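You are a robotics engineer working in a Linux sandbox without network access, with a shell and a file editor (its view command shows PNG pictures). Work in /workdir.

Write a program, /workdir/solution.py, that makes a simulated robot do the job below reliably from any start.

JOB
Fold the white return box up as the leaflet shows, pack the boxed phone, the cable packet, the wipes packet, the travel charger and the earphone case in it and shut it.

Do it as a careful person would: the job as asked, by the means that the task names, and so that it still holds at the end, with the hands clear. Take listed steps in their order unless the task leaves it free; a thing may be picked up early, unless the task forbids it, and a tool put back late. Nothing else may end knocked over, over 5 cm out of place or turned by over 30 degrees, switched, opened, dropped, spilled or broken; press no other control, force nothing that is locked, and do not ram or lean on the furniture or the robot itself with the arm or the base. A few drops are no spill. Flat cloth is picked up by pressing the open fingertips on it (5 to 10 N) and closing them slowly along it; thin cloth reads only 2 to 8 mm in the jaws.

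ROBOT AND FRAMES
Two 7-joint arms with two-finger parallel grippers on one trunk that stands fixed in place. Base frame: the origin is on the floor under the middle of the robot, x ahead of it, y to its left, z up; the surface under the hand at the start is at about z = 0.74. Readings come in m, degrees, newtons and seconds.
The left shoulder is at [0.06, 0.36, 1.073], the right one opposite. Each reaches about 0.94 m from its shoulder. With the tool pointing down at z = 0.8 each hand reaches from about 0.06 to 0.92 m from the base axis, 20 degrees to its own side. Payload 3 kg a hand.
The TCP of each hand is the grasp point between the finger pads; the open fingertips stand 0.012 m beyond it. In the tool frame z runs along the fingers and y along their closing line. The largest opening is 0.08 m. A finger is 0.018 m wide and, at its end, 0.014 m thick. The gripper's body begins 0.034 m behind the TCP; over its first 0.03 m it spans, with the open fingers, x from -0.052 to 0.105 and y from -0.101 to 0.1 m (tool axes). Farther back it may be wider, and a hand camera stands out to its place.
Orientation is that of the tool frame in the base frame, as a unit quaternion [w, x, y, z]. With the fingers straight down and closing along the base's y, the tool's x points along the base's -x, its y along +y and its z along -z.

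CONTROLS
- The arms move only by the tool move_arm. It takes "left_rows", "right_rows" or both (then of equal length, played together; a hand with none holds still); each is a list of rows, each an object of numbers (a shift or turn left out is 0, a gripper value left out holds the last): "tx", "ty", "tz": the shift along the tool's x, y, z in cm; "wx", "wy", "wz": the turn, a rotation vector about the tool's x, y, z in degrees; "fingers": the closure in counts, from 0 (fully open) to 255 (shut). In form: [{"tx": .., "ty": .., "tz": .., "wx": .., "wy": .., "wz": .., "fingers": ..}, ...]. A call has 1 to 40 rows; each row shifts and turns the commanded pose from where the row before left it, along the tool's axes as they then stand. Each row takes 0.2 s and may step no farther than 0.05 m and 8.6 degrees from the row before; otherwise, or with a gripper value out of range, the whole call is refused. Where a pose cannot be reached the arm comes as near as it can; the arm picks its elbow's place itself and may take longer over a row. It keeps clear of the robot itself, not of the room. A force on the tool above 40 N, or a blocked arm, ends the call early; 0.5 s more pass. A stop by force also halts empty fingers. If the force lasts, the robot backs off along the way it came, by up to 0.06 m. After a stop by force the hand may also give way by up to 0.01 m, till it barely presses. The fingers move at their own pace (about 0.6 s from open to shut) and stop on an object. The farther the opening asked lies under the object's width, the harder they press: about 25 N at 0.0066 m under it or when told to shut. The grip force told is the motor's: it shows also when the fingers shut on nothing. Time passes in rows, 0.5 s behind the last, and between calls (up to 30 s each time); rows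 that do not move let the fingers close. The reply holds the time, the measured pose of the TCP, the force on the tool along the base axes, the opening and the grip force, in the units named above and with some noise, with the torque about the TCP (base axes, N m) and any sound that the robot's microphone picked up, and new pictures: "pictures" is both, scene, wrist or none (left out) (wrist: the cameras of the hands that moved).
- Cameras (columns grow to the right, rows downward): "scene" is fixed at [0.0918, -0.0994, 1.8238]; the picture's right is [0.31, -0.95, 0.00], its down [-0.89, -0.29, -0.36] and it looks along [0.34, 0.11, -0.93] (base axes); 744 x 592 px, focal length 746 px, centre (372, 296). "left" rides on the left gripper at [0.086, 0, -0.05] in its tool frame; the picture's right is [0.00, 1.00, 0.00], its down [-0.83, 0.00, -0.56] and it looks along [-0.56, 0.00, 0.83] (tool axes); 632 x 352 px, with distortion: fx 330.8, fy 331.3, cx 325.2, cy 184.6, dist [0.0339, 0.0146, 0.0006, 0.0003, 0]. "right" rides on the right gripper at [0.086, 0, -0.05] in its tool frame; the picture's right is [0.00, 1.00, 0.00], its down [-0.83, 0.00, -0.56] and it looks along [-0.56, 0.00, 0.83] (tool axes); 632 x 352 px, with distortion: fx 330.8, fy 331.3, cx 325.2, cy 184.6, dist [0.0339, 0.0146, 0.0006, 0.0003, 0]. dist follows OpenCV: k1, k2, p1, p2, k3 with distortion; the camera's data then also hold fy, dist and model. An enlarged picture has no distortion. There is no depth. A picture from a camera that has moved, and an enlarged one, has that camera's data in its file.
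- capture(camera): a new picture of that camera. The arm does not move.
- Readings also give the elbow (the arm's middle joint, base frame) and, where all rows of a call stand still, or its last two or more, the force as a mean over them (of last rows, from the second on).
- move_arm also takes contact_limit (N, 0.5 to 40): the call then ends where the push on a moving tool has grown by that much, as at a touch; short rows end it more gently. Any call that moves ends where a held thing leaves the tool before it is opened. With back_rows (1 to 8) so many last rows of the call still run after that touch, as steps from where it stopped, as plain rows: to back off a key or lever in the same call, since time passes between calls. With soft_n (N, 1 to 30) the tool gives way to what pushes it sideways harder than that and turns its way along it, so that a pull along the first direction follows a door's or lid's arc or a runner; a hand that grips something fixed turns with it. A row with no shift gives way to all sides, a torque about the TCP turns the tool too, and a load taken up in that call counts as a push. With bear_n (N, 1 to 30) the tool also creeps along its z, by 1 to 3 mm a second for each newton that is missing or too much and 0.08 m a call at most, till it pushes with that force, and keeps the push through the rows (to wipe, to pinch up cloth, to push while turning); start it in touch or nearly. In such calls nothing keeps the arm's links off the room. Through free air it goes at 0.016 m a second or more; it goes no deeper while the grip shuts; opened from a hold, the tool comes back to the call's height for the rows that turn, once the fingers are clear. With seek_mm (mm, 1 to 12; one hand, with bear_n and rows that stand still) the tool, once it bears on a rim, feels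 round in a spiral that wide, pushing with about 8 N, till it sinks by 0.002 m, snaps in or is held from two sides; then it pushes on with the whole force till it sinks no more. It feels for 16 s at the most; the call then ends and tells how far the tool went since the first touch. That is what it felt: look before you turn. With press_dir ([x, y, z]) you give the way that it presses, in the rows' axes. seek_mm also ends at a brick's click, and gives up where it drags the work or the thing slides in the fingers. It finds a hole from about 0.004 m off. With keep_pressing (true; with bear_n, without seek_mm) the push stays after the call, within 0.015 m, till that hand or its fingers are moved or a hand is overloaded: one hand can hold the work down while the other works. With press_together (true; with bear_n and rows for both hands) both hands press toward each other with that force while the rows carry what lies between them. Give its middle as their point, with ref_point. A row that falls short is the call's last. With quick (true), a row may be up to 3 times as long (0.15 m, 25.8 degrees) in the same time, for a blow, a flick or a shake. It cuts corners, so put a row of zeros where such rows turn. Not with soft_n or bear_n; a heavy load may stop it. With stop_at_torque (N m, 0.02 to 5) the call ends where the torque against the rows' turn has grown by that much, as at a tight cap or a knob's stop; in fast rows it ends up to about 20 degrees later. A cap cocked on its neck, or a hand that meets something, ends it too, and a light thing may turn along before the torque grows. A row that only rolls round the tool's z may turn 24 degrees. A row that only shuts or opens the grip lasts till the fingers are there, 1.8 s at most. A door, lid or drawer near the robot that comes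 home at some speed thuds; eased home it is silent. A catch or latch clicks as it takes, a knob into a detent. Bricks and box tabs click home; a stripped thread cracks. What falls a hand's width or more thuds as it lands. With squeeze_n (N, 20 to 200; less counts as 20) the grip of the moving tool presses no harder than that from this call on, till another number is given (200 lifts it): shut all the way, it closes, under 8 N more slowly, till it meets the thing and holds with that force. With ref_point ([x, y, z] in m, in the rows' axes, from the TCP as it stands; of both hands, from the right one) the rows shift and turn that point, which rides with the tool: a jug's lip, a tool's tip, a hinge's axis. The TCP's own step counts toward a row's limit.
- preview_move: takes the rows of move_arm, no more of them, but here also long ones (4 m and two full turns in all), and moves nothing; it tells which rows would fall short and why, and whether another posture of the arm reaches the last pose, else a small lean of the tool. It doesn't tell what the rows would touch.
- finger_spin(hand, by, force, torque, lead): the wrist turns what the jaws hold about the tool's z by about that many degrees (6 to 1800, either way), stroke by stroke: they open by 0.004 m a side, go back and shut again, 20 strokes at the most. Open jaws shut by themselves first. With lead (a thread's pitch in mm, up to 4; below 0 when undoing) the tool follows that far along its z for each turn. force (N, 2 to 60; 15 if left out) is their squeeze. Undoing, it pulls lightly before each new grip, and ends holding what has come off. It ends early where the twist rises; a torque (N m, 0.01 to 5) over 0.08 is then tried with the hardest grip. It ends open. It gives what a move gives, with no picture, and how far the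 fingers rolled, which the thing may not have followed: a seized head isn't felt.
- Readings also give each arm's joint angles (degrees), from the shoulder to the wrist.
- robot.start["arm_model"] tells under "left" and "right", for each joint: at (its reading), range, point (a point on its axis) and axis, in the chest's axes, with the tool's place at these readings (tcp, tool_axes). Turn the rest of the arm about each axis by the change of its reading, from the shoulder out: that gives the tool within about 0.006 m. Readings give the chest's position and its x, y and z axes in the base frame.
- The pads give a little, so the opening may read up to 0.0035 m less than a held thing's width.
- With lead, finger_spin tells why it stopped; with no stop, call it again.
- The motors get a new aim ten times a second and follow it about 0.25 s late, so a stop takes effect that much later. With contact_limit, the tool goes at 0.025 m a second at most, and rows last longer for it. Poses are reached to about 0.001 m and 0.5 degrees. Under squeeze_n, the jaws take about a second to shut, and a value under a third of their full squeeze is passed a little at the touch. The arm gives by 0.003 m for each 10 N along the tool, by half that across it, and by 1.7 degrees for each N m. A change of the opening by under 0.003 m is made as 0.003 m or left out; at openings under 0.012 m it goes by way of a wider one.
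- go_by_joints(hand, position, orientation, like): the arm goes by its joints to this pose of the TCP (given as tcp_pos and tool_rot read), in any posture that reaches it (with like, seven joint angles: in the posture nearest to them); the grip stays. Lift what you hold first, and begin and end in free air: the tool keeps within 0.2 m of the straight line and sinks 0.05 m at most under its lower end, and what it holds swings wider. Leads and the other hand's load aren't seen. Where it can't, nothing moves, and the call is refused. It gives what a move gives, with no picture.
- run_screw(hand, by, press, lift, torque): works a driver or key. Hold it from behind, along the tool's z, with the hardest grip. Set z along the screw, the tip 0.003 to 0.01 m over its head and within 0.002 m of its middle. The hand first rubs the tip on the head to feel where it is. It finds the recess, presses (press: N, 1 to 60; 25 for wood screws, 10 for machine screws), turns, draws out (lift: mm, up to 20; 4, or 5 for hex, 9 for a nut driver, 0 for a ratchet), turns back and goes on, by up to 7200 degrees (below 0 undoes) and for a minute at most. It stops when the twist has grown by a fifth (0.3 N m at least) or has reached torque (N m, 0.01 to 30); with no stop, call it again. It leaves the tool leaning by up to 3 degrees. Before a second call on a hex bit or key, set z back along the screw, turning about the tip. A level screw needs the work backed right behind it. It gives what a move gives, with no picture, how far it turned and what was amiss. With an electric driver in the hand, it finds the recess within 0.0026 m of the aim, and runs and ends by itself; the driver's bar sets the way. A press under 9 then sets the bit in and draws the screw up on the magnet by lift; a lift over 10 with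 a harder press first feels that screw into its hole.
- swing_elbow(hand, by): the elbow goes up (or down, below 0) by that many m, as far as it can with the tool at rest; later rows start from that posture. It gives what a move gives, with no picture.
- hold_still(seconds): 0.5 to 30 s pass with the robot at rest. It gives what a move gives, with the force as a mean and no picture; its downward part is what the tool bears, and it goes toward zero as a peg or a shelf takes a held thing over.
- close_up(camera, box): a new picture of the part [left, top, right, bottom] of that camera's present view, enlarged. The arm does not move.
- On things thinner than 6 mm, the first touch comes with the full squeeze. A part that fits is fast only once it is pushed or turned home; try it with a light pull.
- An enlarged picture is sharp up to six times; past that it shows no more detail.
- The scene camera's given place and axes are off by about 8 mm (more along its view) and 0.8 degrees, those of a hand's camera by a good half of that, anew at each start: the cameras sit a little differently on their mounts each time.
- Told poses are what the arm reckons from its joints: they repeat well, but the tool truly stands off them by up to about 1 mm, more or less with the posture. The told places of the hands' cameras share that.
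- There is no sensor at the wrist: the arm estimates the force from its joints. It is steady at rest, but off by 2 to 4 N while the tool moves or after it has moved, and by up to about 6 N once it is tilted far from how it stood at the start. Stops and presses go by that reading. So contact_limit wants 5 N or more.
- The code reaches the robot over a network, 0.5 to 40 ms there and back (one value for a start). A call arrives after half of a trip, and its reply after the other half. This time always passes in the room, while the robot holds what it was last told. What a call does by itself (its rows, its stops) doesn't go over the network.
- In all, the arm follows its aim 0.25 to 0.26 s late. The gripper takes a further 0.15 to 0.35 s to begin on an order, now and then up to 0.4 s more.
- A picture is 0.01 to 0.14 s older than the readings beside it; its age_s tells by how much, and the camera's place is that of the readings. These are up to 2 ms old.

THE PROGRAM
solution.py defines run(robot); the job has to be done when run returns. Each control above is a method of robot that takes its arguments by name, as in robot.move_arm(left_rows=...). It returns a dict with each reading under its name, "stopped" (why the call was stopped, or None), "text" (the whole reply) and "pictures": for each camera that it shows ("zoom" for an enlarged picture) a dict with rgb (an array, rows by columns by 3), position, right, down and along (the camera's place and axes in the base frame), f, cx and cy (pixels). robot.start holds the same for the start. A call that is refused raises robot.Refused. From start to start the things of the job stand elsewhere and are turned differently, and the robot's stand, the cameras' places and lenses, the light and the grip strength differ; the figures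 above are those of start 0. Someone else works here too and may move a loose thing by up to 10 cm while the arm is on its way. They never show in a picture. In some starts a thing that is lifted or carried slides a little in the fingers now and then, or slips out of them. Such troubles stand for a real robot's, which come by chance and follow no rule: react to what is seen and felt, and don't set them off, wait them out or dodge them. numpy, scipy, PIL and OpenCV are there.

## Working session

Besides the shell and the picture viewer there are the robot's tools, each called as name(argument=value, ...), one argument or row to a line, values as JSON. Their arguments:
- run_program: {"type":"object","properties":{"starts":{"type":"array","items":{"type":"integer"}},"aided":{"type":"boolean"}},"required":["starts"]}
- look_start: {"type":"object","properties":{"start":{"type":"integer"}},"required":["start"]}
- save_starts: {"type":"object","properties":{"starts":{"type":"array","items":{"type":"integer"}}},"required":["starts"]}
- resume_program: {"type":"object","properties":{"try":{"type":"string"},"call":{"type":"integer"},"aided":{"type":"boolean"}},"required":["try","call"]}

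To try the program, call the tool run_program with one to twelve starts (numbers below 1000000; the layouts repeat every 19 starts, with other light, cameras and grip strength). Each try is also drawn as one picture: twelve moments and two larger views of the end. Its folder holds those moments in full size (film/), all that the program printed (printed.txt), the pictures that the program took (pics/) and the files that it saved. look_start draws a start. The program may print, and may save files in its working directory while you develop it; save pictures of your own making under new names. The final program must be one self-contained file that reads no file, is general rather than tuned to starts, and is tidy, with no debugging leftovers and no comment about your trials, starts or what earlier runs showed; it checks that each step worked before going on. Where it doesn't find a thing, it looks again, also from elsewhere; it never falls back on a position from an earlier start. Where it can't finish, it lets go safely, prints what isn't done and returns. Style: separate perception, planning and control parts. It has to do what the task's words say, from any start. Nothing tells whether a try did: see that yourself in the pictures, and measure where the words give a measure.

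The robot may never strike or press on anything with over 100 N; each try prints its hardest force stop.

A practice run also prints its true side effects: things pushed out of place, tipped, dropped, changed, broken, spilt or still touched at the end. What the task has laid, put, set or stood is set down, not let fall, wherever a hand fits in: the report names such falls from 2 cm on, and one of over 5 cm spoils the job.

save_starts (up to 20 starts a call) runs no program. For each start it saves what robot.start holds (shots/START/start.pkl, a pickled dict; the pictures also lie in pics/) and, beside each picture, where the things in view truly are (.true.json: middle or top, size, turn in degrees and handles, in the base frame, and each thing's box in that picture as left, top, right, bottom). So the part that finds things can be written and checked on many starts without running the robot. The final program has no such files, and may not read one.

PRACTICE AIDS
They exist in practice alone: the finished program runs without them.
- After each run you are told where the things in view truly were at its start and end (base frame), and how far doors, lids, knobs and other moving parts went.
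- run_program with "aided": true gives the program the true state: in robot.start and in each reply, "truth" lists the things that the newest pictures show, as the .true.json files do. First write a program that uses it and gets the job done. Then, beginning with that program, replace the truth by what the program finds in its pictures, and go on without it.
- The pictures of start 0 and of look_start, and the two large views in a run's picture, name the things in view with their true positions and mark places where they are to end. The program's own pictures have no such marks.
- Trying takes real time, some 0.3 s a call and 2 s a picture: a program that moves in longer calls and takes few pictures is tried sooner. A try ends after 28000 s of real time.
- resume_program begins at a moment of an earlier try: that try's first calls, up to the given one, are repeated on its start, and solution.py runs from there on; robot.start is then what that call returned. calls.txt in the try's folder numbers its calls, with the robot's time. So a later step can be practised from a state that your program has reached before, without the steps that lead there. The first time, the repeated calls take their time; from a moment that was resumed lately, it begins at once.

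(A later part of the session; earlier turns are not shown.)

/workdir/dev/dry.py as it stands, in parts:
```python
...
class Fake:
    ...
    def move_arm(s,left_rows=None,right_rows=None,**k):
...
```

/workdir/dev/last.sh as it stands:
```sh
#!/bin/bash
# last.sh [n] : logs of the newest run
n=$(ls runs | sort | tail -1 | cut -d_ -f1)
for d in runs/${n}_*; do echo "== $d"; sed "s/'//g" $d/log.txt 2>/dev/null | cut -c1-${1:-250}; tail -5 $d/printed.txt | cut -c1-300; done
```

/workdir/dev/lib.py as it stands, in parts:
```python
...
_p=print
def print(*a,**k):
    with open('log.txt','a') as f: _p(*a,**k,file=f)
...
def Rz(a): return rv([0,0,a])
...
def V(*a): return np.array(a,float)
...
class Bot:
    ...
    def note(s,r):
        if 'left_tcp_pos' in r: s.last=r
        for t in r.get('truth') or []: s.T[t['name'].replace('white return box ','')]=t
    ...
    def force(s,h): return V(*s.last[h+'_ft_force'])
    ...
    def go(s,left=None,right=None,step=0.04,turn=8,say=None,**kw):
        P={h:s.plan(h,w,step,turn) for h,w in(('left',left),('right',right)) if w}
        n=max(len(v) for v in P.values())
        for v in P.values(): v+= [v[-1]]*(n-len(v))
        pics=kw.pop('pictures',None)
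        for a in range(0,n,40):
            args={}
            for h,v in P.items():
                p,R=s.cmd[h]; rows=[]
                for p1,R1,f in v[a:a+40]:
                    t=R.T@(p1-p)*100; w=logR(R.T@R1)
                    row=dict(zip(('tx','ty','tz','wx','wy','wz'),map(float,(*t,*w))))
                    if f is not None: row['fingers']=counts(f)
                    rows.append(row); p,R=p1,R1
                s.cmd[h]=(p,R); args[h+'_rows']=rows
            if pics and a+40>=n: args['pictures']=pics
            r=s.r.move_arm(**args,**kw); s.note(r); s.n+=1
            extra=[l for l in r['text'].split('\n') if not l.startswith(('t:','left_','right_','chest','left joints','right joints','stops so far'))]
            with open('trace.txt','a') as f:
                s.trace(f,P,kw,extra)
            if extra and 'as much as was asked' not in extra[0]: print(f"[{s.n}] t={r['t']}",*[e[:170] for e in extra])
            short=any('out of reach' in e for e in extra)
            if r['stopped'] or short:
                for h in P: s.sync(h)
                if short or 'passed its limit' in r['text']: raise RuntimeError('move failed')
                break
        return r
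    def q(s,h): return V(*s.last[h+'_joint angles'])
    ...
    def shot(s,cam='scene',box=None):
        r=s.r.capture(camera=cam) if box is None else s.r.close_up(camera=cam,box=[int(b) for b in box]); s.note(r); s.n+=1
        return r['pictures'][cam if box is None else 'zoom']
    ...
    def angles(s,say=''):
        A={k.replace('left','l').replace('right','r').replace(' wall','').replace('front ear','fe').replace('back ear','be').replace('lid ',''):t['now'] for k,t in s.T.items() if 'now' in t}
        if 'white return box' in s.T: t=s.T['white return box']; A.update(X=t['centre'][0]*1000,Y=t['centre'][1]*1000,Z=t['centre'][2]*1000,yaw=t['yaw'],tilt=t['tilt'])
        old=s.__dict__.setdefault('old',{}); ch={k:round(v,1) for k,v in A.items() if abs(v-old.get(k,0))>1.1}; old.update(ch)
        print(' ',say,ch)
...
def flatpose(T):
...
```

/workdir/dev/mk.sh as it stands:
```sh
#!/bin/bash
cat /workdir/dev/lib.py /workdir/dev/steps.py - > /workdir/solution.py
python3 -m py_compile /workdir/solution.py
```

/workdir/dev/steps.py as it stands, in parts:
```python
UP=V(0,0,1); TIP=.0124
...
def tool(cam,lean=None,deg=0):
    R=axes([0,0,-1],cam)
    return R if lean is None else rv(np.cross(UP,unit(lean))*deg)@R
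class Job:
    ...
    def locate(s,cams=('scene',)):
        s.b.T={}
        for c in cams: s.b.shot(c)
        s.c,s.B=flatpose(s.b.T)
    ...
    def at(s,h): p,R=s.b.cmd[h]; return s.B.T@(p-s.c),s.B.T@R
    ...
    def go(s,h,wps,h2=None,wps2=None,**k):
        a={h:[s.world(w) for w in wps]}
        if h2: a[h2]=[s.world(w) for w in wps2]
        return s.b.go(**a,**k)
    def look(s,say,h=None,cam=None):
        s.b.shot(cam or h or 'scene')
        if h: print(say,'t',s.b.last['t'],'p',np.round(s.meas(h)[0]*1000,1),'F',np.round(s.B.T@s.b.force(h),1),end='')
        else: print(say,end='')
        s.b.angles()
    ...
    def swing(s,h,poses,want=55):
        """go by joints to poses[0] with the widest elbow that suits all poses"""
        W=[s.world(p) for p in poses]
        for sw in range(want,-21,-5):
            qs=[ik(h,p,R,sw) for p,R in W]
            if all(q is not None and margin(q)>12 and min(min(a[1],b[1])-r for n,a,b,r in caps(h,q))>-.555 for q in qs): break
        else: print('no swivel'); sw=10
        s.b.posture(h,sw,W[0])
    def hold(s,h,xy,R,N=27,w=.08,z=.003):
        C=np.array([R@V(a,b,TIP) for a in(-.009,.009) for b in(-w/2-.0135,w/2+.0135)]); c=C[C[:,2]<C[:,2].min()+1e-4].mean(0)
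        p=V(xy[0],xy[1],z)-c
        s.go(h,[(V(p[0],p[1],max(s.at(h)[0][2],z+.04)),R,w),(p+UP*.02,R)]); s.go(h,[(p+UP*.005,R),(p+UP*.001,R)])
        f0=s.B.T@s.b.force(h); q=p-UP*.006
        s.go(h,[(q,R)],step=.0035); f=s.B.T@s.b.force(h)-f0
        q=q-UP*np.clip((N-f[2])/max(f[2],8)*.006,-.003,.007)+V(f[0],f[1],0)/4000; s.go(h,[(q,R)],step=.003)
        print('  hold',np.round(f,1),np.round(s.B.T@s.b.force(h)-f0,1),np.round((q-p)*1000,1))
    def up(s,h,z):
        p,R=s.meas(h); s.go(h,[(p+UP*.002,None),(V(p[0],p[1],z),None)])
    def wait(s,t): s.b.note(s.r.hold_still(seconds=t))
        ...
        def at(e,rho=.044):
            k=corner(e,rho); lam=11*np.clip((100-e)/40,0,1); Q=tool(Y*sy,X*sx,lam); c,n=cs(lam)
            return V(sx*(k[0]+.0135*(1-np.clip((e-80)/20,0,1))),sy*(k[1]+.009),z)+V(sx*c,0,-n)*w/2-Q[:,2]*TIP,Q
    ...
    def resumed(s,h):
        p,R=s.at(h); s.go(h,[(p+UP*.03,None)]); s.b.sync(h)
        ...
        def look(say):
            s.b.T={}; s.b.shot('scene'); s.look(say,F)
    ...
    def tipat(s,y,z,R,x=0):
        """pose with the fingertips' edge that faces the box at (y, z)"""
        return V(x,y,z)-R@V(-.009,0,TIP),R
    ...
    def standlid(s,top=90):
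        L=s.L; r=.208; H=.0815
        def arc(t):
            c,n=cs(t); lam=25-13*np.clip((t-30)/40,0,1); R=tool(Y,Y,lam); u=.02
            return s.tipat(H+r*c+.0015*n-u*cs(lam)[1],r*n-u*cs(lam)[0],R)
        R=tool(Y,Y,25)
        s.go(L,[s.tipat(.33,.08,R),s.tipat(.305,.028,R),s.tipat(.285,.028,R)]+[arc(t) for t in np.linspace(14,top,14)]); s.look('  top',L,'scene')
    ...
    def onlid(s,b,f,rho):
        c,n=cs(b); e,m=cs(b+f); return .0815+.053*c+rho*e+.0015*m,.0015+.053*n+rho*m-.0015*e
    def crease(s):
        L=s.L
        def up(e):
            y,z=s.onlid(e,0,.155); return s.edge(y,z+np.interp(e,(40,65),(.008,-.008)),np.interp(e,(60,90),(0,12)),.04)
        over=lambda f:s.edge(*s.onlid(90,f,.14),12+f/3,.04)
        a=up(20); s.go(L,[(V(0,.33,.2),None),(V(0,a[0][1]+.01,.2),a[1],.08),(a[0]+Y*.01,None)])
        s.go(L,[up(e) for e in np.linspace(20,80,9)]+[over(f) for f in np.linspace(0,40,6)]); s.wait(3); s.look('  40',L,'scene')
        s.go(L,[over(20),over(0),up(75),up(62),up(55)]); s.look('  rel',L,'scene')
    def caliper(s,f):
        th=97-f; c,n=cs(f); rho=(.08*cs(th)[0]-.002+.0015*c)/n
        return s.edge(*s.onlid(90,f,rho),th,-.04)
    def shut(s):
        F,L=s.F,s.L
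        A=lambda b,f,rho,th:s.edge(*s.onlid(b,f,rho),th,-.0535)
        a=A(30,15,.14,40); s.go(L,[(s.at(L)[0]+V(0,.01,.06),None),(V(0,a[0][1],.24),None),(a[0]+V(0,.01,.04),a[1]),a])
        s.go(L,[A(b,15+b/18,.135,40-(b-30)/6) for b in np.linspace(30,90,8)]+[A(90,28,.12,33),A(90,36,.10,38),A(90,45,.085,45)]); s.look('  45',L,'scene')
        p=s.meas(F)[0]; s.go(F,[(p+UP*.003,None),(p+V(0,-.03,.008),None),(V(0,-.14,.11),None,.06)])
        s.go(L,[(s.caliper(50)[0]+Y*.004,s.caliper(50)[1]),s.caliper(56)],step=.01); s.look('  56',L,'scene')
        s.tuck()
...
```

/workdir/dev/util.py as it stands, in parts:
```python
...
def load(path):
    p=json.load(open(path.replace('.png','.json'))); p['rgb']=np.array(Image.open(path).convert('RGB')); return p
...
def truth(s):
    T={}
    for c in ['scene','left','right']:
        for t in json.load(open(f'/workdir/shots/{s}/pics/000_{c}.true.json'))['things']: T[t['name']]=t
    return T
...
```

resume_program(
  try="045_start8",
  call=249,
  aided=true,
)

```text
start 8: the program ran to its end; ended at 350 s after 9 calls; force stops 1, the hardest at 42 N; side effects: rb box roll is still touched; rb box flap is still touched; picture: runs/047_start8/film.png
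truly, at the start (base frame, m): white return box middle [0.502, -0.014, 0.741], turned 177.0 degrees; boxed phone middle [0.452, 0.429, 0.748], turned -30.0 degrees; white return box inside top [0.502, -0.015, 0.743], turned 177.0 degrees; cable packet middle [0.37, 0.25, 0.75], turned -161.0 degrees; wipes packet middle [0.507, -0.411, 0.749], turned -101.0 degrees; travel charger middle [0.595, -0.471, 0.751], turned -32.0 degrees; earphone case middle [0.358, -0.402, 0.751], turned -89.0 degrees; white return box lid flap middle [0.484, -0.323, 0.741], turned to 0.0 degrees (shut 90.0, open 0.0); white return box lid middle [0.49, -0.225, 0.741], turned to 0.0 degrees (shut 90.0, open 0.0); white return box left lid wing middle [0.607, -0.235, 0.741], turned to 0.0 degrees (shut 90.0, open 0.0); white return box right front ear middle [0.381, 0.101, 0.741], turned to -0.0 degrees (shut 90.0, open 0.0); white return box right side middle [0.374, -0.006, 0.741], turned to 0.0 degrees (shut 90.0, open 0.0); white return box front wall middle [0.509, 0.094, 0.741], turned to -0.0 degrees (shut 90.0, open 0.0); white return box wall top middle [0.51, 0.124, 0.741], turned to -0.0 degrees (shut 90.0, open 0.0); white return box inner wall middle [0.512, 0.153, 0.741], turned to -0.0 degrees (shut 90.0, open 0.0); white return box right lid wing middle [0.372, -0.221, 0.741], turned to 0.0 degrees (shut 90.0, open 0.0)
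truly, at the end (base frame, m): white return box middle [0.504, -0.011, 0.741], turned 177.0 degrees; boxed phone middle [0.452, 0.429, 0.748], turned -30.0 degrees; cable packet middle [0.37, 0.25, 0.75], turned -161.0 degrees; earphone case middle [0.358, -0.402, 0.751], turned -89.0 degrees; white return box wall top middle [0.508, 0.067, 0.795], turned to 87.1 degrees (shut 90.0, open 0.0); white return box inner wall middle [0.508, 0.063, 0.769], turned to 92.1 degrees (shut 90.0, open 0.0); white return box lid flap middle [0.503, -0.024, 0.918], turned to 63.2 degrees (shut 90.0, open 0.0); white return box front wall middle [0.508, 0.07, 0.768], turned to 90.0 degrees (shut 90.0, open 0.0); white return box lid middle [0.5, -0.083, 0.853], turned to 62.0 degrees (shut 90.0, open 0.0); white return box left side middle [0.605, -0.016, 0.768], turned to 89.9 degrees (shut 90.0, open 0.0); white return box right side middle [0.402, -0.006, 0.768], turned to 89.1 degrees (shut 90.0, open 0.0); white return box left lid wing middle [0.599, -0.069, 0.846], turned to 88.0 degrees (shut 90.0, open 0.0); white return box right lid wing middle [0.403, -0.059, 0.846], turned to 85.5 degrees (shut 90.0, open 0.0); white return box left back ear middle [0.572, -0.093, 0.768], turned to 90.3 degrees (shut 90.0, open 0.0); white return box right back ear middle [0.428, -0.085, 0.768], turned to 91.4 degrees (shut 90.0, open 0.0); white return box back wall middle [0.499, -0.107, 0.764], turned to 57.6 degrees (shut 90.0, open 0.0)
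truly, parts that move: white return box lid flap turns from 90 (shut) to 0 (open) degrees: 0 at the start, 0 to 63.2 on the way, 63.2 at the end; white return box lid turns from 90 (shut) to 0 (open) degrees: 0 at the start, -1.3 to 62 on the way, 62 at the end; white return box left lid wing turns from 90 (shut) to 0 (open) degrees: 0 at the start, 0 to 88.1 on the way, 88 at the end; white return box right front ear turns from 90 (shut) to 0 (open) degrees: -0 at the start, -0 to -0 on the way, -0 at the end; white return box right side turns from 90 (shut) to 0 (open) degrees: 0 at the start, 0 to 89.1 on the way, 89.1 at the end; white return box front wall turns from 90 (shut) to 0 (open) degrees: -0 at the start, -0 to 90.2 on the way, 90 at the end; white return box wall top turns from 90 (shut) to 0 (open) degrees: -0 at the start, -0 to 87.4 on the way, 87.1 at the end; white return box inner wall turns from 90 (shut) to 0 (open) degrees: -0 at the start, -0 to 92.1 on the way, 92.1 at the end
```

```bash
cd /workdir; dev/last.sh 330
```

```text
== runs/047_start8
  hold [ 1.2 -0.2 13.5] [ 0.2 -0.8 24.8] [  0.3  -0.1 -11.1]
[8] t=350.1 stopped in row 15 (right hand): the force on the tool passed its limit at 42 N (the readings are from after the stop); the commanded pose is now the measured one
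failed   {wall top: 87.1, inner: 92.1, front: 90.0, flap: 63.2, r side: 89.1, l side: 89.9, lid: 62.0, r be: 90.3, l be: 90.3, r wing: 85.5, l wing: 88.0, X: 504.0, Y: -11.0, Z: 741.0, yaw: 177.0}
```

```bash
cd /workdir
python3 - <<'E'
s=open('dev/steps.py').read()
a=s.index("    def crease(s"); b=s.index("    def caliper(s")
s=s[:a]+'''    def crease(s):
        L=s.L; R=tool(Y,Y,12); down=lambda b,f,rho=.115:s.tipat(*s.onlid(b,f,rho),R)
        s.standlid()
        s.go(L,[down(90,f,.132) for f in np.linspace(5,45,7)]); s.wait(3); s.look('  45',L,'scene')
        s.go(L,[down(b,f,.132) for b,f in((90,35),(90,25),(75,22),(60,22),(45,20),(30,20))]); s.look('  rel',L,'scene')
'''+s[b:]
s=s.replace("a=A(30,15,.14,40); s.go(L,[(s.at(L)[0]+V(0,.01,.06),None),(V(0,a[0][1],.24),None),(a[0]+V(0,.01,.04),a[1]),a])","a=A(30,20,.135,35); s.go(L,[(s.at(L)[0]+V(0,.02,.09),None),(V(0,a[0][1],.25),tool(-s.far*X,Y,15)),(a[0]+V(0,.01,.04),a[1],.08),a])")
s=s.replace("[A(b,15+b/18,.135,40-(b-30)/6) for b in np.linspace(30,90,8)]+[A(90,28,.12,33),A(90,36,.10,38),A(90,45,.085,45)]","[A(b,20+(b-30)/6,.135,35) for b in np.linspace(30,90,8)]+[A(90,36,.12,36),A(90,41,.10,40),A(90,45,.085,45)]")
open('dev/steps.py','w').write(s)
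E
dev/mk.sh <<'E'
def run(robot):
    s=Job(robot); F,L=s.F,s.L; near=-s.far*X
    try:
        if robot.start['t']==0:
            s.swing(F,[(V(0,-.1,.1),tool(-Y,-Y,25))],55); s.swing(L,[(V(0,.33,.1),tool(Y))],20)
        s.resumed(F); s.c=V(.503,-.012,.74); s.B=Rz(177)
        s.hold(F,(0,-.080),tool(-Y,-Y,35),25,z=.056)
        s.crease(); s.shut()
    except RuntimeError: s.look('failed')
E
python3 dev/dry.py 8
```

```text
dry end t=68 calls=42
```

resume_program(
  try="045_start8",
  call=249,
  aided=true,
)

```text
start 8: the program ran to its end; ended at 402 s after 40 calls; force stops 0; side effects: none; picture: runs/048_start8/film.png
truly, at the start (base frame, m): white return box middle [0.502, -0.014, 0.741], turned 177.0 degrees; boxed phone middle [0.452, 0.429, 0.748], turned -30.0 degrees; white return box inside top [0.502, -0.015, 0.743], turned 177.0 degrees; cable packet middle [0.37, 0.25, 0.75], turned -161.0 degrees; wipes packet middle [0.507, -0.411, 0.749], turned -101.0 degrees; travel charger middle [0.595, -0.471, 0.751], turned -32.0 degrees; earphone case middle [0.358, -0.402, 0.751], turned -89.0 degrees; white return box lid flap middle [0.484, -0.323, 0.741], turned to 0.0 degrees (shut 90.0, open 0.0); white return box lid middle [0.49, -0.225, 0.741], turned to 0.0 degrees (shut 90.0, open 0.0); white return box left lid wing middle [0.607, -0.235, 0.741], turned to 0.0 degrees (shut 90.0, open 0.0); white return box right front ear middle [0.381, 0.101, 0.741], turned to -0.0 degrees (shut 90.0, open 0.0); white return box right side middle [0.374, -0.006, 0.741], turned to 0.0 degrees (shut 90.0, open 0.0); white return box front wall middle [0.509, 0.094, 0.741], turned to -0.0 degrees (shut 90.0, open 0.0);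 white return box wall top middle [0.51, 0.124, 0.741], turned to -0.0 degrees (shut 90.0, open 0.0); white return box inner wall middle [0.512, 0.153, 0.741], turned to -0.0 degrees (shut 90.0, open 0.0); white return box right lid wing middle [0.372, -0.221, 0.741], turned to 0.0 degrees (shut 90.0, open 0.0)
truly, at the end (base frame, m): white return box middle [0.503, -0.003, 0.741], turned 177.0 degrees; boxed phone middle [0.452, 0.429, 0.748], turned -30.0 degrees; cable packet middle [0.37, 0.25, 0.75], turned -161.0 degrees; wipes packet middle [0.507, -0.411, 0.749], turned -101.0 degrees; travel charger middle [0.595, -0.471, 0.751], turned -32.0 degrees; white return box wall top middle [0.507, 0.075, 0.795], turned to 87.2 degrees (shut 90.0, open 0.0); white return box front wall middle [0.507, 0.079, 0.768], turned to 89.5 degrees (shut 90.0, open 0.0); white return box inner wall middle [0.507, 0.071, 0.769], turned to 92.0 degrees (shut 90.0, open 0.0); white return box lid flap middle [0.507, 0.068, 0.766], turned to 87.5 degrees (shut 90.0, open 0.0); white return box lid middle [0.503, -0.008, 0.791], turned to 92.6 degrees (shut 90.0, open 0.0); white return box back wall middle [0.499, -0.085, 0.768], turned to 89.9 degrees (shut 90.0, open 0.0); white return box left back ear middle [0.571, -0.085, 0.768], turned to 89.6 degrees (shut 90.0, open 0.0); white return box right back ear middle [0.427, -0.078, 0.768], turned to 89.9 degrees (shut 90.0, open 0.0); white return box left lid wing middle [0.6, -0.011, 0.771], turned to 88.1 degrees (shut 90.0, open 0.0); white return box right lid wing middle [0.405, -0.001, 0.771], turned to 88.1 degrees (shut 90.0, open 0.0); white return box left side middle [0.605, -0.008, 0.768], turned to 89.5 degrees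 (shut 90.0, open 0.0)
truly, parts that move: white return box lid flap turns from 90 (shut) to 0 (open) degrees: 0 at the start, 0 to 116.8 on the way, 87.5 at the end; white return box lid turns from 90 (shut) to 0 (open) degrees: 0 at the start, -0.9 to 92.6 on the way, 92.6 at the end; white return box left lid wing turns from 90 (shut) to 0 (open) degrees: 0 at the start, 0 to 88.1 on the way, 88.1 at the end; white return box right front ear turns from 90 (shut) to 0 (open) degrees: -0 at the start, -0 to -0 on the way, -0 at the end; white return box right side turns from 90 (shut) to 0 (open) degrees: 0 at the start, 0 to 89.1 on the way, 89.1 at the end; white return box front wall turns from 90 (shut) to 0 (open) degrees: -0 at the start, -0 to 90.4 on the way, 89.5 at the end; white return box wall top turns from 90 (shut) to 0 (open) degrees: -0 at the start, -0 to 87.4 on the way, 87.2 at the end; white return box inner wall turns from 90 (shut) to 0 (open) degrees: -0 at the start, -0 to 92 on the way, 92 at the end
```

```bash
cd /workdir; dev/last.sh 330
```

```text
== runs/048_start8
  hold [ 2.  -2.2 14.3] [ 1.9 -1.4 23.7] [  0.5  -0.5 -10.5]
  top t 346.6 p [ -0.5  90.3 198.8] F [-0.6 -0.4  1.1]   {wall top: 87.4, inner: 91.8, front: 90.2, flap: 61.2, r side: 89.1, l side: 89.1, lid: 8.5, r be: 90.3, l be: 89.6, r wing: 85.6, l wing: 87.7, back: 84.1, X: 503.0, Y: -12.0, Z: 743.0, yaw: 177.0}
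  45 t 352.0 p [ -0.5   1.  159.1] F [-0.3 -0.9  1.7]   {lid: 43.7, back: 90.5}
  rel t 354.6 p [ -0.2 224.8 138.2] F [-2.2 -0.8  2. ]   {flap: 72.7, lid: 20.5, back: 33.8, Z: 741.0}
  45 t 361.8 p [-0.4 69.3 86.9] F [-1.4 -0.5  2.7]   {flap: 61.1, lid: 43.9, back: 90.5}
  56 t 364.6 p [-0.8 62.7 78.3] F [-0.   0.6  0.7]   {lid: 50.8, r wing: 87.0, Y: -4.0}
  56 t 367.4 p [-0.7 62.5 78.5] F [-0.3  2.3  2.2]   {flap: 110.2, lid: 55.3, back: 87.5}
  66 t 368.8 p [-1.1 56.4 75.5] F [-0.1  1.7  2.2]   {flap: 116.7, lid: 63.7, back: 89.3}
  75 t 369.9 p [-1.  51.8 72.2] F [-0.3  2.2  3.3]   {lid: 71.7, back: 90.5}
  79 t 371.0 p [-0.8 50.1 70.3] F [0.4 0.4 3.1]   {flap: 96.7, lid: 77.3}
  85 t 371.9 p [-0.8 47.2 66.3] F [ 0.4 -0.9  3.8]   {flap: 94.5, lid: 84.3}
  90 t 372.7 p [-0.9 45.6 63. ] F [-0.9 -0.   3.3]   {flap: 90.6, lid: 89.6}
  93 t 373.4 p [-0.9 45.2 62.5] F [1.2 0.9 5.9]   {flap: 88.2, lid: 92.0}
  up t 381.1 p [ -1.1  47.5 149.8] F [ 0.2 -2.8  0.3]   {}
end   {}
```

```bash
cd /workdir; cp dev/steps.py dev/steps_v1.py
python3 - <<'E'
import sys; sys.path.insert(0,'dev')
from util import *
for s in range(19):
    T=truth(s); b=T.get('white return box')
    S=pickle.load(open(f'shots/{s}/start.pkl','rb'))
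    f=lambda n:('%.2f,%.2f'%tuple(T[n]['centre'][:2])) if n in T else '-'
    print(s,b and (b['centre'][:2],b['yaw'],b['size'][0]),*[f(n) for n in('boxed phone','cable packet','wipes packet','travel charger','earphone case')],'|',np.round(S['left_tcp_pos'],2),np.round(S['right_tcp_pos'],2),np.round(S['pictures']['scene']['position'],2))
E
python3 -c "
from PIL import Image
i=Image.open('/workdir/pics/top.png'); print(i.size)"
```

```text
0 ([0.462, 0.033], 163.0, 0.203) 0.41,0.40 0.34,0.26 0.60,-0.19 0.55,-0.36 0.35,-0.42 | [0.5  0.21 1.07] [ 0.55 -0.29  1.03] [ 0.09 -0.1   1.82]
1 ([0.534, -0.162], -173.0, 0.203) 0.62,0.26 0.66,0.11 0.78,-0.47 0.51,-0.59 0.86,-0.41 | [0.41 0.04 1.06] [ 0.45 -0.4   0.99] [ 0.27 -0.02  1.79]
2 ([0.573, -0.007], 4.0, 0.203) 0.82,0.34 0.51,0.40 0.61,-0.27 0.51,-0.46 0.78,-0.36 | [0.65 0.23 1.03] [ 0.63 -0.27  1.07] [ 0.4  -0.1   1.83]
3 ([0.659, 0.028], -175.0, 0.203) 0.47,0.34 0.44,0.12 0.67,-0.50 0.50,-0.30 0.48,-0.47 | [0.64 0.17 0.99] [ 0.51 -0.28  1.06] [ 0.27 -0.36  2.17]
4 ([0.526, -0.009], -171.0, 0.203) 0.47,0.27 0.67,0.23 0.79,-0.26 0.61,-0.47 0.42,-0.36 | [0.64 0.14 1.04] [ 0.46 -0.31  1.01] [0.18 0.59 1.4 ]
5 ([0.607, -0.047], 20.0, 0.203) 0.54,0.42 0.89,0.35 0.80,-0.25 0.67,-0.44 0.67,-0.36 | [0.54 0.2  1.03] [ 0.47 -0.24  1.05] [0.32 0.25 2.18]
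6 ([0.575, -0.014], -168.0, 0.203) 0.65,0.32 - 0.65,-0.45 0.48,-0.41 0.78,-0.45 | [0.59 0.14 1.01] [ 0.55 -0.28  1.01] [ 0.34 -0.26  1.84]
7 ([0.617, -0.097], 163.0, 0.203) 0.52,0.27 0.71,0.26 0.56,-0.52 0.45,-0.46 0.45,-0.60 | [0.48 0.05 1.04] [ 0.5  -0.35  1.06] [0.37 0.09 1.86]
8 ([0.502, -0.014], 177.0, 0.203) 0.45,0.43 0.37,0.25 0.51,-0.41 0.59,-0.47 0.36,-0.40 | [0.41 0.06 1.07] [ 0.53 -0.33  1.04] [ 0.11 -0.13  1.84]
9 ([0.499, -0.012], -157.0, 0.203) 0.46,0.33 0.72,0.13 0.49,-0.52 0.36,-0.34 0.66,-0.53 | [0.62 0.04 1.02] [ 0.45 -0.4   1.08] [ 0.26 -0.16  1.86]
10 ([0.554, 0.002], 167.0, 0.203) 0.47,0.35 0.72,0.28 0.71,-0.37 0.76,-0.11 0.55,-0.42 | [0.5  0.2  1.07] [ 0.56 -0.3   1.06] [0.39 0.11 1.83]
11 ([0.616, -0.077], -176.0, 0.203) 0.53,0.26 0.65,0.29 0.82,-0.41 0.73,-0.47 0.63,-0.50 | [0.62 0.19 1.06] [ 0.46 -0.36  1.04] [ 0.4  -0.11  1.81]
12 ([0.515, -0.162], 159.0, 0.203) 0.39,0.22 0.63,0.17 - 0.72,-0.52 0.66,-0.37 | [ 0.66 -0.01  1.02] [ 0.54 -0.41  1.07] [ 0.12 -0.19  1.81]
13 ([0.556, -0.044], 166.0, 0.203) 0.48,0.34 0.64,0.20 0.75,-0.41 0.64,-0.41 0.49,-0.51 | [0.48 0.07 1.04] [ 0.46 -0.26  1.01] [ 0.29 -0.14  1.84]
14 ([0.55, -0.051], 170.0, 0.203) 0.41,0.35 0.58,0.28 0.39,-0.41 0.55,-0.46 - | [0.61 0.15 1.07] [ 0.5  -0.38  1.01] [ 0.15 -0.08  1.84]
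15 ([0.502, -0.052], 148.0, 0.203) 0.42,0.32 0.71,0.28 0.57,-0.40 0.73,-0.28 0.41,-0.44 | [0.63 0.21 1.02] [ 0.42 -0.3   1.02] [0.1  0.04 1.76]
16 ([0.658, -0.026], 167.0, 0.203) 0.45,0.12 0.62,0.26 0.64,-0.47 0.51,-0.44 0.46,-0.34 | [0.41 0.06 1.06] [ 0.5  -0.34  0.98] [0.38 0.04 1.78]
17 ([0.542, 0.0], -176.0, 0.203) 0.68,0.25 0.62,0.43 0.83,-0.43 0.55,-0.40 0.47,-0.42 | [0.67 0.15 0.97] [ 0.51 -0.28  0.98] [ 0.32 -0.02  1.92]
18 ([0.611, -0.036], 168.0, 0.203) 0.65,0.28 0.85,0.17 0.75,-0.39 0.85,-0.16 0.58,-0.45 | [0.55 0.13 0.98] [ 0.51 -0.23  1.02] [ 0.45 -0.35  1.78]
(2000, 1670)
```

View /workdir/pics/top.png

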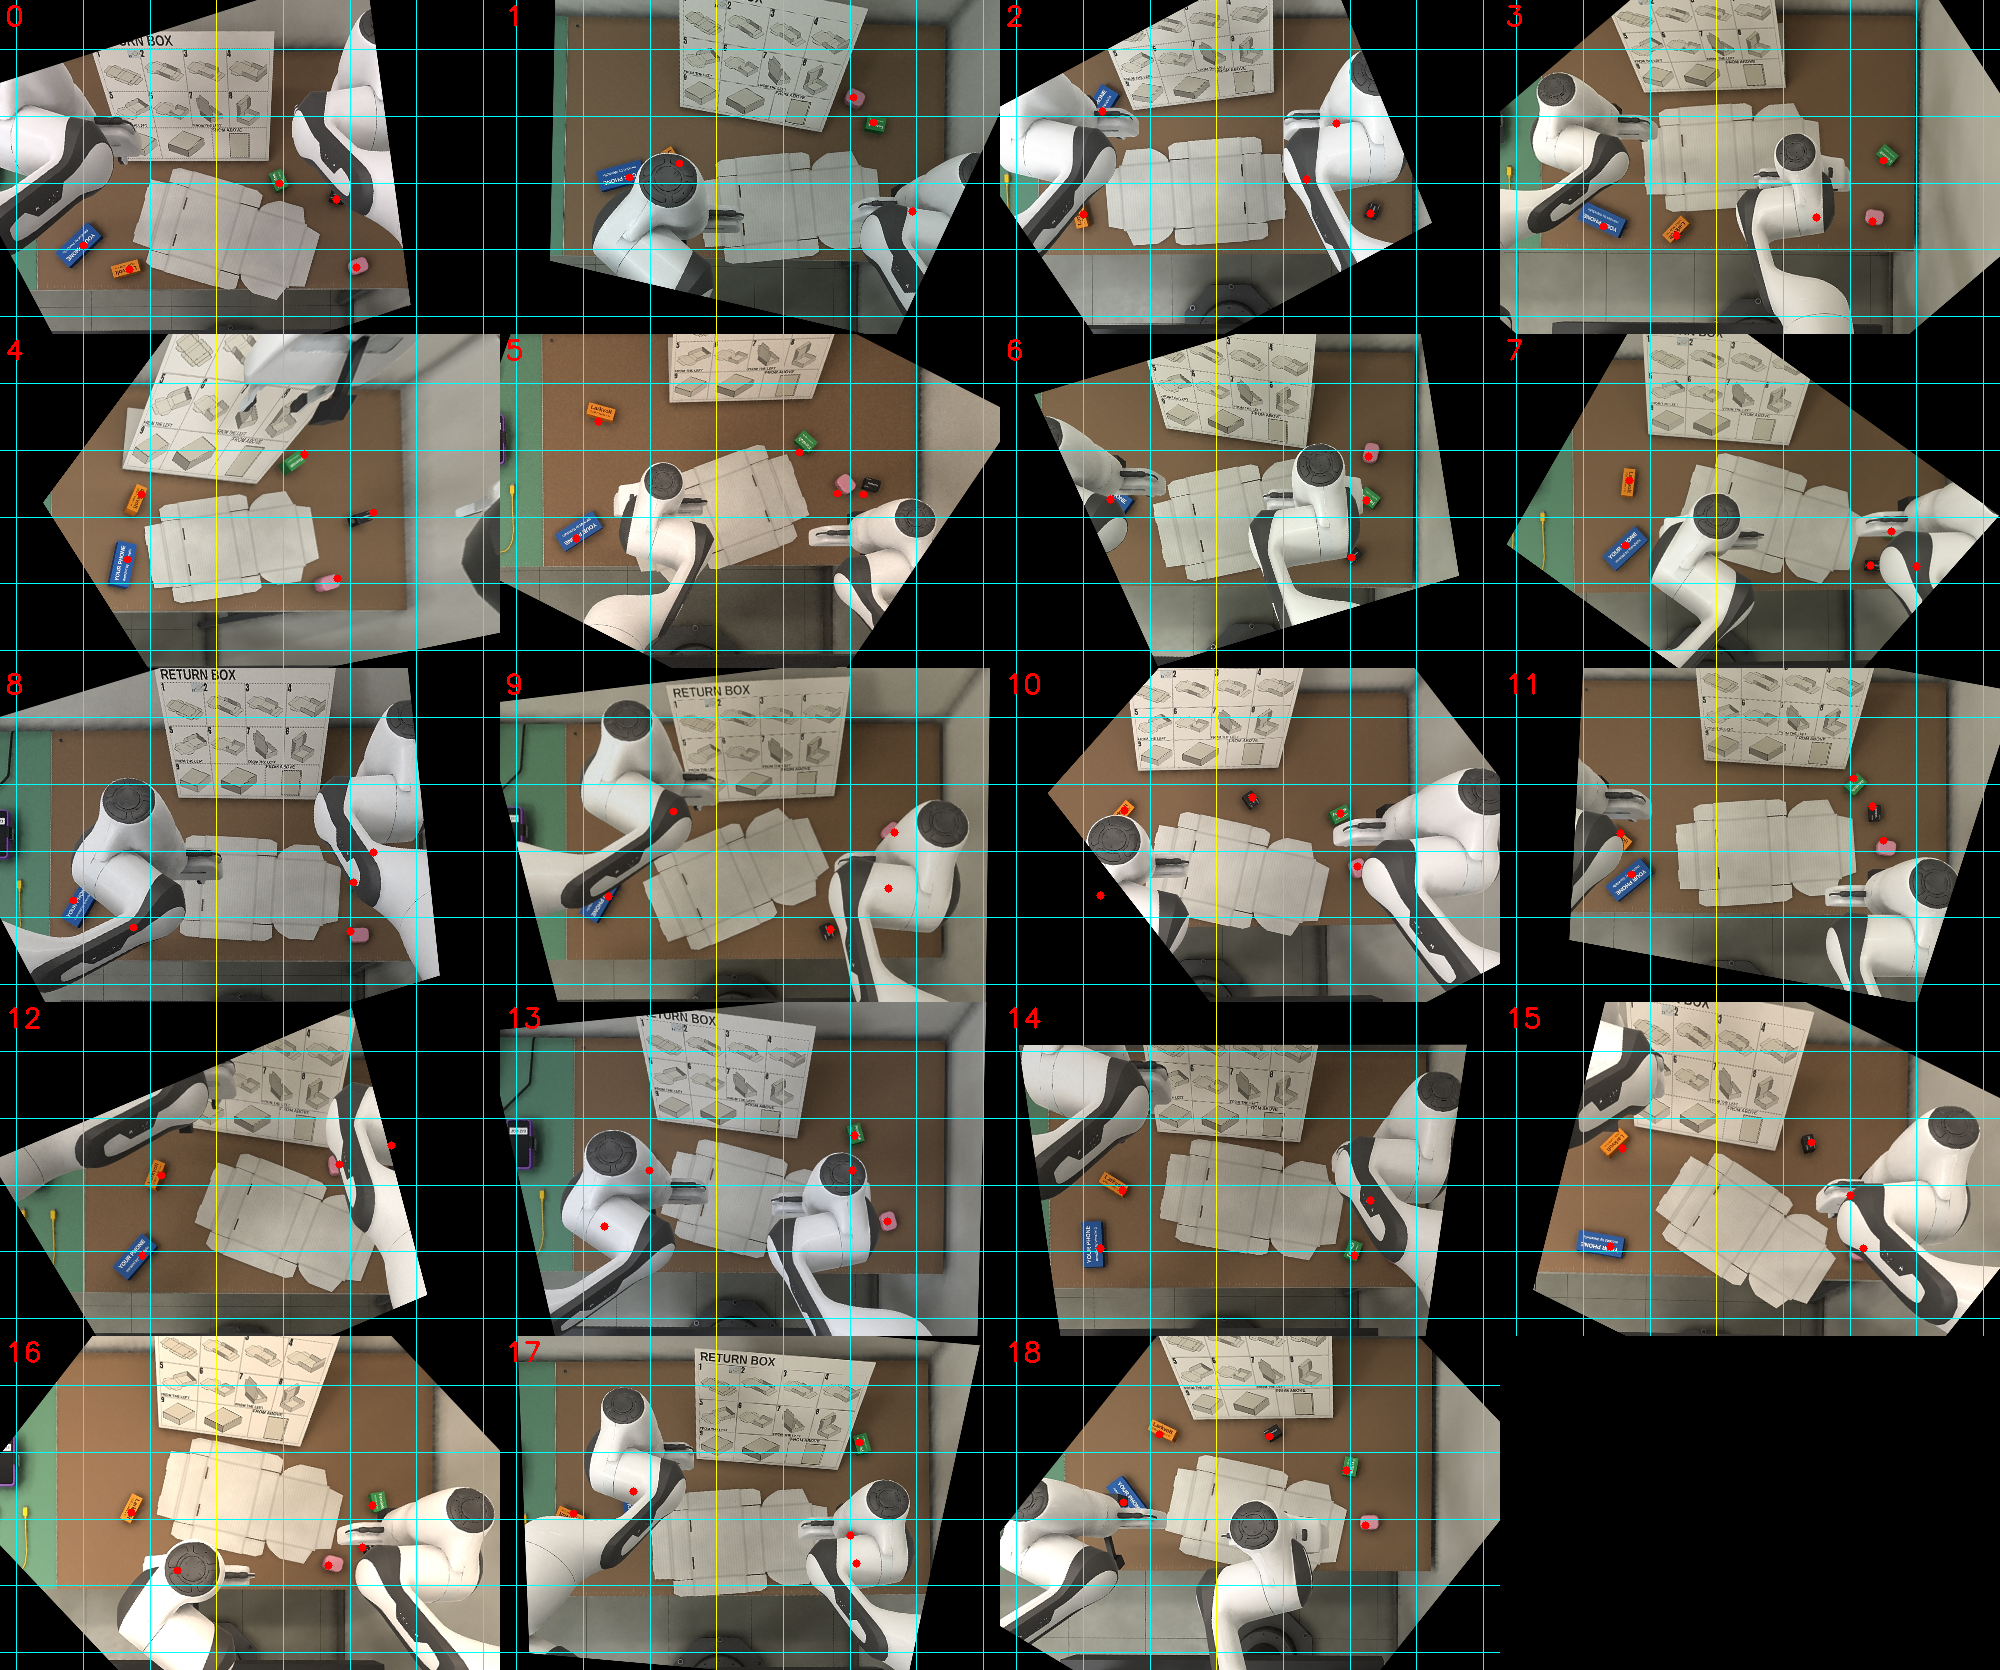

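```bash
cd /workdir; python3 - <<'E'
import pickle,numpy as np
for s in (0,3,5,27,46):
    S=pickle.load(open(f'shots/{s}/start.pkl','rb'))
    print(s,S['chest position'] if 'chest position' in S else [k for k in S if 'chest' in k], {k:(v if k!='rgb' else v.shape) for k,v in S['pictures']['left'].items() if k not in('position','right','down','along')}, S['pictures']['scene']['f'],S['pictures']['scene']['rgb'].shape,list(S['pictures']['scene']))
print(list(S))
E
dev/mk.sh <<'E'
import json
def run(robot):
    s=Job(robot); F,L=s.F,s.L; near=-s.far*X; b=s.b
    sg={'left':1,'right':-1}; W=lambda t:tool(-X,X,t)
    b.go(**{h:[(V(.36,.25*sg[h],1.2),W(10),.08)] for h in sg}); [b.shot(h) for h in sg]; b.shot('scene')
    b.go(**{h:[(V(.45,.33*sg[h],1.15),W(0),.08)] for h in sg}); [b.shot(h) for h in sg]
    s.c,s.B=flatpose(b.T); json.dump({'c':list(s.c),'B':s.B.tolist(),'T':b.T},open('truth.json','w'))
    try:
      for h,y,o in((F,-.1,-Y),(L,.2,Y)):
        for p,R in((V(0,y,.2),tool(o)),(V(0,y,.12)+o*.05,tool(o)),(V(0,y,.16)+near*.1,tool(near)),(V(0,y,.2),tool(o)),(V(0,y,.2)-near*.0,tool(-near)),(V(0,y,.2),tool(o))):
            s.go(h,[(p,R)]); b.shot(h)
        b.go(**{h:[(V(.45,.33*sg[h],1.1),W(0),.08)]})
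      h=F
      for tilt,N in((0,8),(15,8),(15,4)):
        s.locate(('scene','right')); R=tool(-Y,-Y,tilt); s.go(h,[(V(0,0,.08),R)])
        C=np.array([R@V(a,k,TIP) for a in(-.009,.009) for k in(-.05,.05)]); p=V(0,0,.003)-C[C[:,2]<C[:,2].min()+1e-4].mean(0)
        s.go(h,[(p+UP*.01,R),(p+UP*.003,R)]); f0=b.force(h); s.go(h,[(p-UP*N/2700,R)],step=.002); print('press',b.force(h)-f0); b.angles()
        s.go(h,[(p-UP*N/2700+near*.02,R)],step=.005); print('drag',b.force(h)-f0); s.up(h,.12); s.look('dragged',h)
    except RuntimeError: s.look('failed')
E
python3 dev/dry.py 8;python3 dev/dry.py 5
```

```text
0 [-0.0001, 0.0001, 1.073] {'f': 330.8, 'cx': 325.2, 'cy': 184.6, 'fy': 331.3, 'dist': array([0.0339, 0.0146, 0.0006, 0.0003, 0.    ]), 'model': 'radial', 'age_s': 0.033, 'rgb': (352, 632, 3)} 746.0 (592, 744, 3) ['position', 'right', 'down', 'along', 'f', 'cx', 'cy', 'age_s', 'rgb']
3 [0.0001, 0.0, 1.0731] {'f': 330.8, 'cx': 325.2, 'cy': 184.6, 'fy': 331.3, 'dist': array([0.0339, 0.0146, 0.0006, 0.0003, 0.    ]), 'model': 'radial', 'age_s': 0.018, 'rgb': (352, 632, 3)} 694.9 (592, 744, 3) ['position', 'right', 'down', 'along', 'f', 'cx', 'cy', 'age_s', 'rgb']
5 [0.0002, -0.0, 1.0731] {'f': 330.8, 'cx': 325.2, 'cy': 184.6, 'fy': 331.3, 'dist': array([0.0339, 0.0146, 0.0006, 0.0003, 0.    ]), 'model': 'radial', 'age_s': 0.035, 'rgb': (352, 632, 3)} 813.3 (592, 744, 3) ['position', 'right', 'down', 'along', 'f', 'cx', 'cy', 'age_s', 'rgb']
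27 [0.0001, 0.0001, 1.073] {'f': 330.8, 'cx': 325.2, 'cy': 184.6, 'fy': 331.3, 'dist': array([0.0339, 0.0146, 0.0006, 0.0003, 0.    ]), 'model': 'radial', 'age_s': 0.022, 'rgb': (352, 632, 3)} 597.0 (592, 744, 3) ['position', 'right', 'down', 'along', 'f', 'cx', 'cy', 'age_s', 'rgb']
46 [0.0, 0.0001, 1.0731] {'f': 330.8, 'cx': 325.2, 'cy': 184.6, 'fy': 331.3, 'dist': array([0.0339, 0.0146, 0.0006, 0.0003, 0.    ]), 'model': 'radial', 'age_s': 0.136, 'rgb': (352, 632, 3)} 691.2 (592, 744, 3) ['position', 'right', 'down', 'along', 'f', 'cx', 'cy', 'age_s', 'rgb']
['stopped', 'text', 't', 'left_tcp_pos', 'left_tool_rot', 'left_ft_force', 'left_ft_torque', 'left_gripper_width', 'left_finger_force', 'left_joint angles', 'left_elbow', 'right_tcp_pos', 'right_tool_rot', 'right_ft_force', 'right_ft_torque', 'right_gripper_width', 'right_finger_force', 'right_joint angles', 'right_elbow', 'chest position', 'chest axes', 'pictures', 'arm_model']
9  {'left limit': array([-128.,   -7.,  159.,  131.,    4.,   42.,  -65.])}
11  {'left limit': array([-142.,  -14.,  169.,  137.,    5.,   30.,  -71.])}
13  {'left limit': array([-126.,   -7.,  158.,  143.,    5.,   30.,  -20.])}
15  {'left limit': array([-128.,   -7.,  159.,  131.,    4.,   42.,  -65.])}
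17  {'left limit': array([-128.,   -7.,  159.,  131.,    4.,   42., -155.])}
19  {'left limit': array([-128.,   -7.,  159.,  131.,    4.,   42.,  -65.])}
26  {'right no ik': array([ 0.455, -0.245,  0.873])}
37  {'left limit': array([-134.,  -28.,  175.,  121.,    5.,   31.,  -57.])}
38  {'left limit': array([-135.,  -36.,  176.,  119.,    6.,   25.,  -57.])}
39  {'left limit': array([-135.,  -37.,  176.,  118.,    6.,   25.,  -57.])}
40  {'left limit': array([-134.,  -36.,  176.,  122.,    6.,   23.,  -56.])}
41 up:220 {'left limit': array([-131.,  -21.,  173.,  125.,    5.,   34.,  -55.])}
45  {'left limit': array([-134.,  -27.,  174.,  124.,   38.,   24.,  -86.])}
46  {'left limit': array([-134.,  -36.,  176.,  120.,   46.,   20.,  -93.])}
47  {'left limit': array([-134.,  -37.,  176.,  120.,   47.,   19.,  -94.])}
48  {'left limit': array([-132.,  -36.,  176.,  123.,   50.,   18.,  -96.])}
49 up:220 {'left limit': array([-131.,  -20.,  173.,  128.,   34.,   26.,  -81.])}
53  {'left limit': array([-134.,  -27.,  174.,  124.,   38.,   24.,  -86.])}
54  {'left limit': array([-134.,  -36.,  176.,  120.,   46.,   20.,  -93.])}
55  {'left limit': array([-134.,  -37.,  176.,  120.,   46.,   19.,  -94.])}
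56  {'left limit': array([-132.,  -35.,  176.,  123.,   50.,   18.,  -96.])}
57 up:220 {'left limit': array([-131.,  -20.,  173.,  128.,   34.,   26.,  -81.])}
dry end t=59 calls=58
9  {'right limit': array([-153.,  -21.,  173.,  110.,    3.,   49.,  -92.])}
11  {'right limit': array([-159.,  -29.,  175.,  111.,    4.,   40.,  -97.])}
13  {'right limit': array([-146.,  -11.,  167.,  133.,    4.,   36.,   -2.])}
15  {'right limit': array([-153.,  -21.,  173.,  110.,    3.,   49.,  -92.])}
17  {'right limit': array([-153.,  -21.,  173.,  110.,    3.,   49., -182.])}
19  {'right limit': array([-153.,  -21.,  173.,  110.,    3.,   49.,  -92.])}
21  {'right limit': array([-143.,   -7.,  160.,  124.,    3.,   50.,  -63.])}
37  {'right limit': array([-146.,  -35.,  176.,  109.,    4.,   37.,  -83.])}
38  {'right limit': array([-147.,  -42.,  176.,  107.,    5.,   31.,  -83.])}
39  {'right limit': array([-147.,  -43.,  177.,  106.,    5.,   31.,  -83.])}
40  {'right limit': array([-146.,  -41.,  176.,  111.,    5.,   28.,  -83.])}
41 up:220 {'right limit': array([-145.,  -27.,  175.,  114.,    4.,   39.,  -83.])}
45  {'right limit': array([-148.,  -35.,  176.,  109.,   29.,   38., -105.])}
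46  {'right limit': array([-148.,  -42.,  176.,  106.,   33.,   33., -108.])}
47  {'right limit': array([-148.,  -43.,  177.,  106.,   33.,   33., -109.])}
48  {'right limit': array([-147.,  -41.,  176.,  111.,   35.,   31., -110.])}
49 up:220 {'right limit': array([-147.,  -27.,  175.,  114.,   28.,   39., -103.])}
53  {'right limit': array([-148.,  -35.,  176.,  109.,   29.,   38., -105.])}
54  {'right limit': array([-148.,  -42.,  176.,  106.,   33.,   33., -108.])}
55  {'right limit': array([-148.,  -43.,  177.,  106.,   33.,   33., -109.])}
56  {'right limit': array([-147.,  -41.,  176.,  111.,   35.,   31., -110.])}
57 up:220 {'right limit': array([-147.,  -27.,  175.,  114.,   28.,   39., -103.])}
dry end t=59 calls=58
```

```bash
cd /workdir; python3 - <<'E'
s=open('dev/lib.py').read()
s=s.replace("""            r=s.r.move_arm(**args,**kw); s.note(r); s.n+=1
""","""            q0={h:list(s.q(h)) for h in P}
            r=s.r.move_arm(**args,**kw); s.note(r); s.n+=1
            import json
            with open('joints.txt','a') as f:
                for h in P: _p(json.dumps([h,q0[h],list(s.q(h)),args[h+'_rows']]),file=f)
""")
open('dev/lib.py','w').write(s)
t=open('solution.py').read(); open('/tmp/run.py','w').write(t[t.index('import json\ndef run'):])
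E
dev/mk.sh < /tmp/run.py
```

```text
(no output)
```

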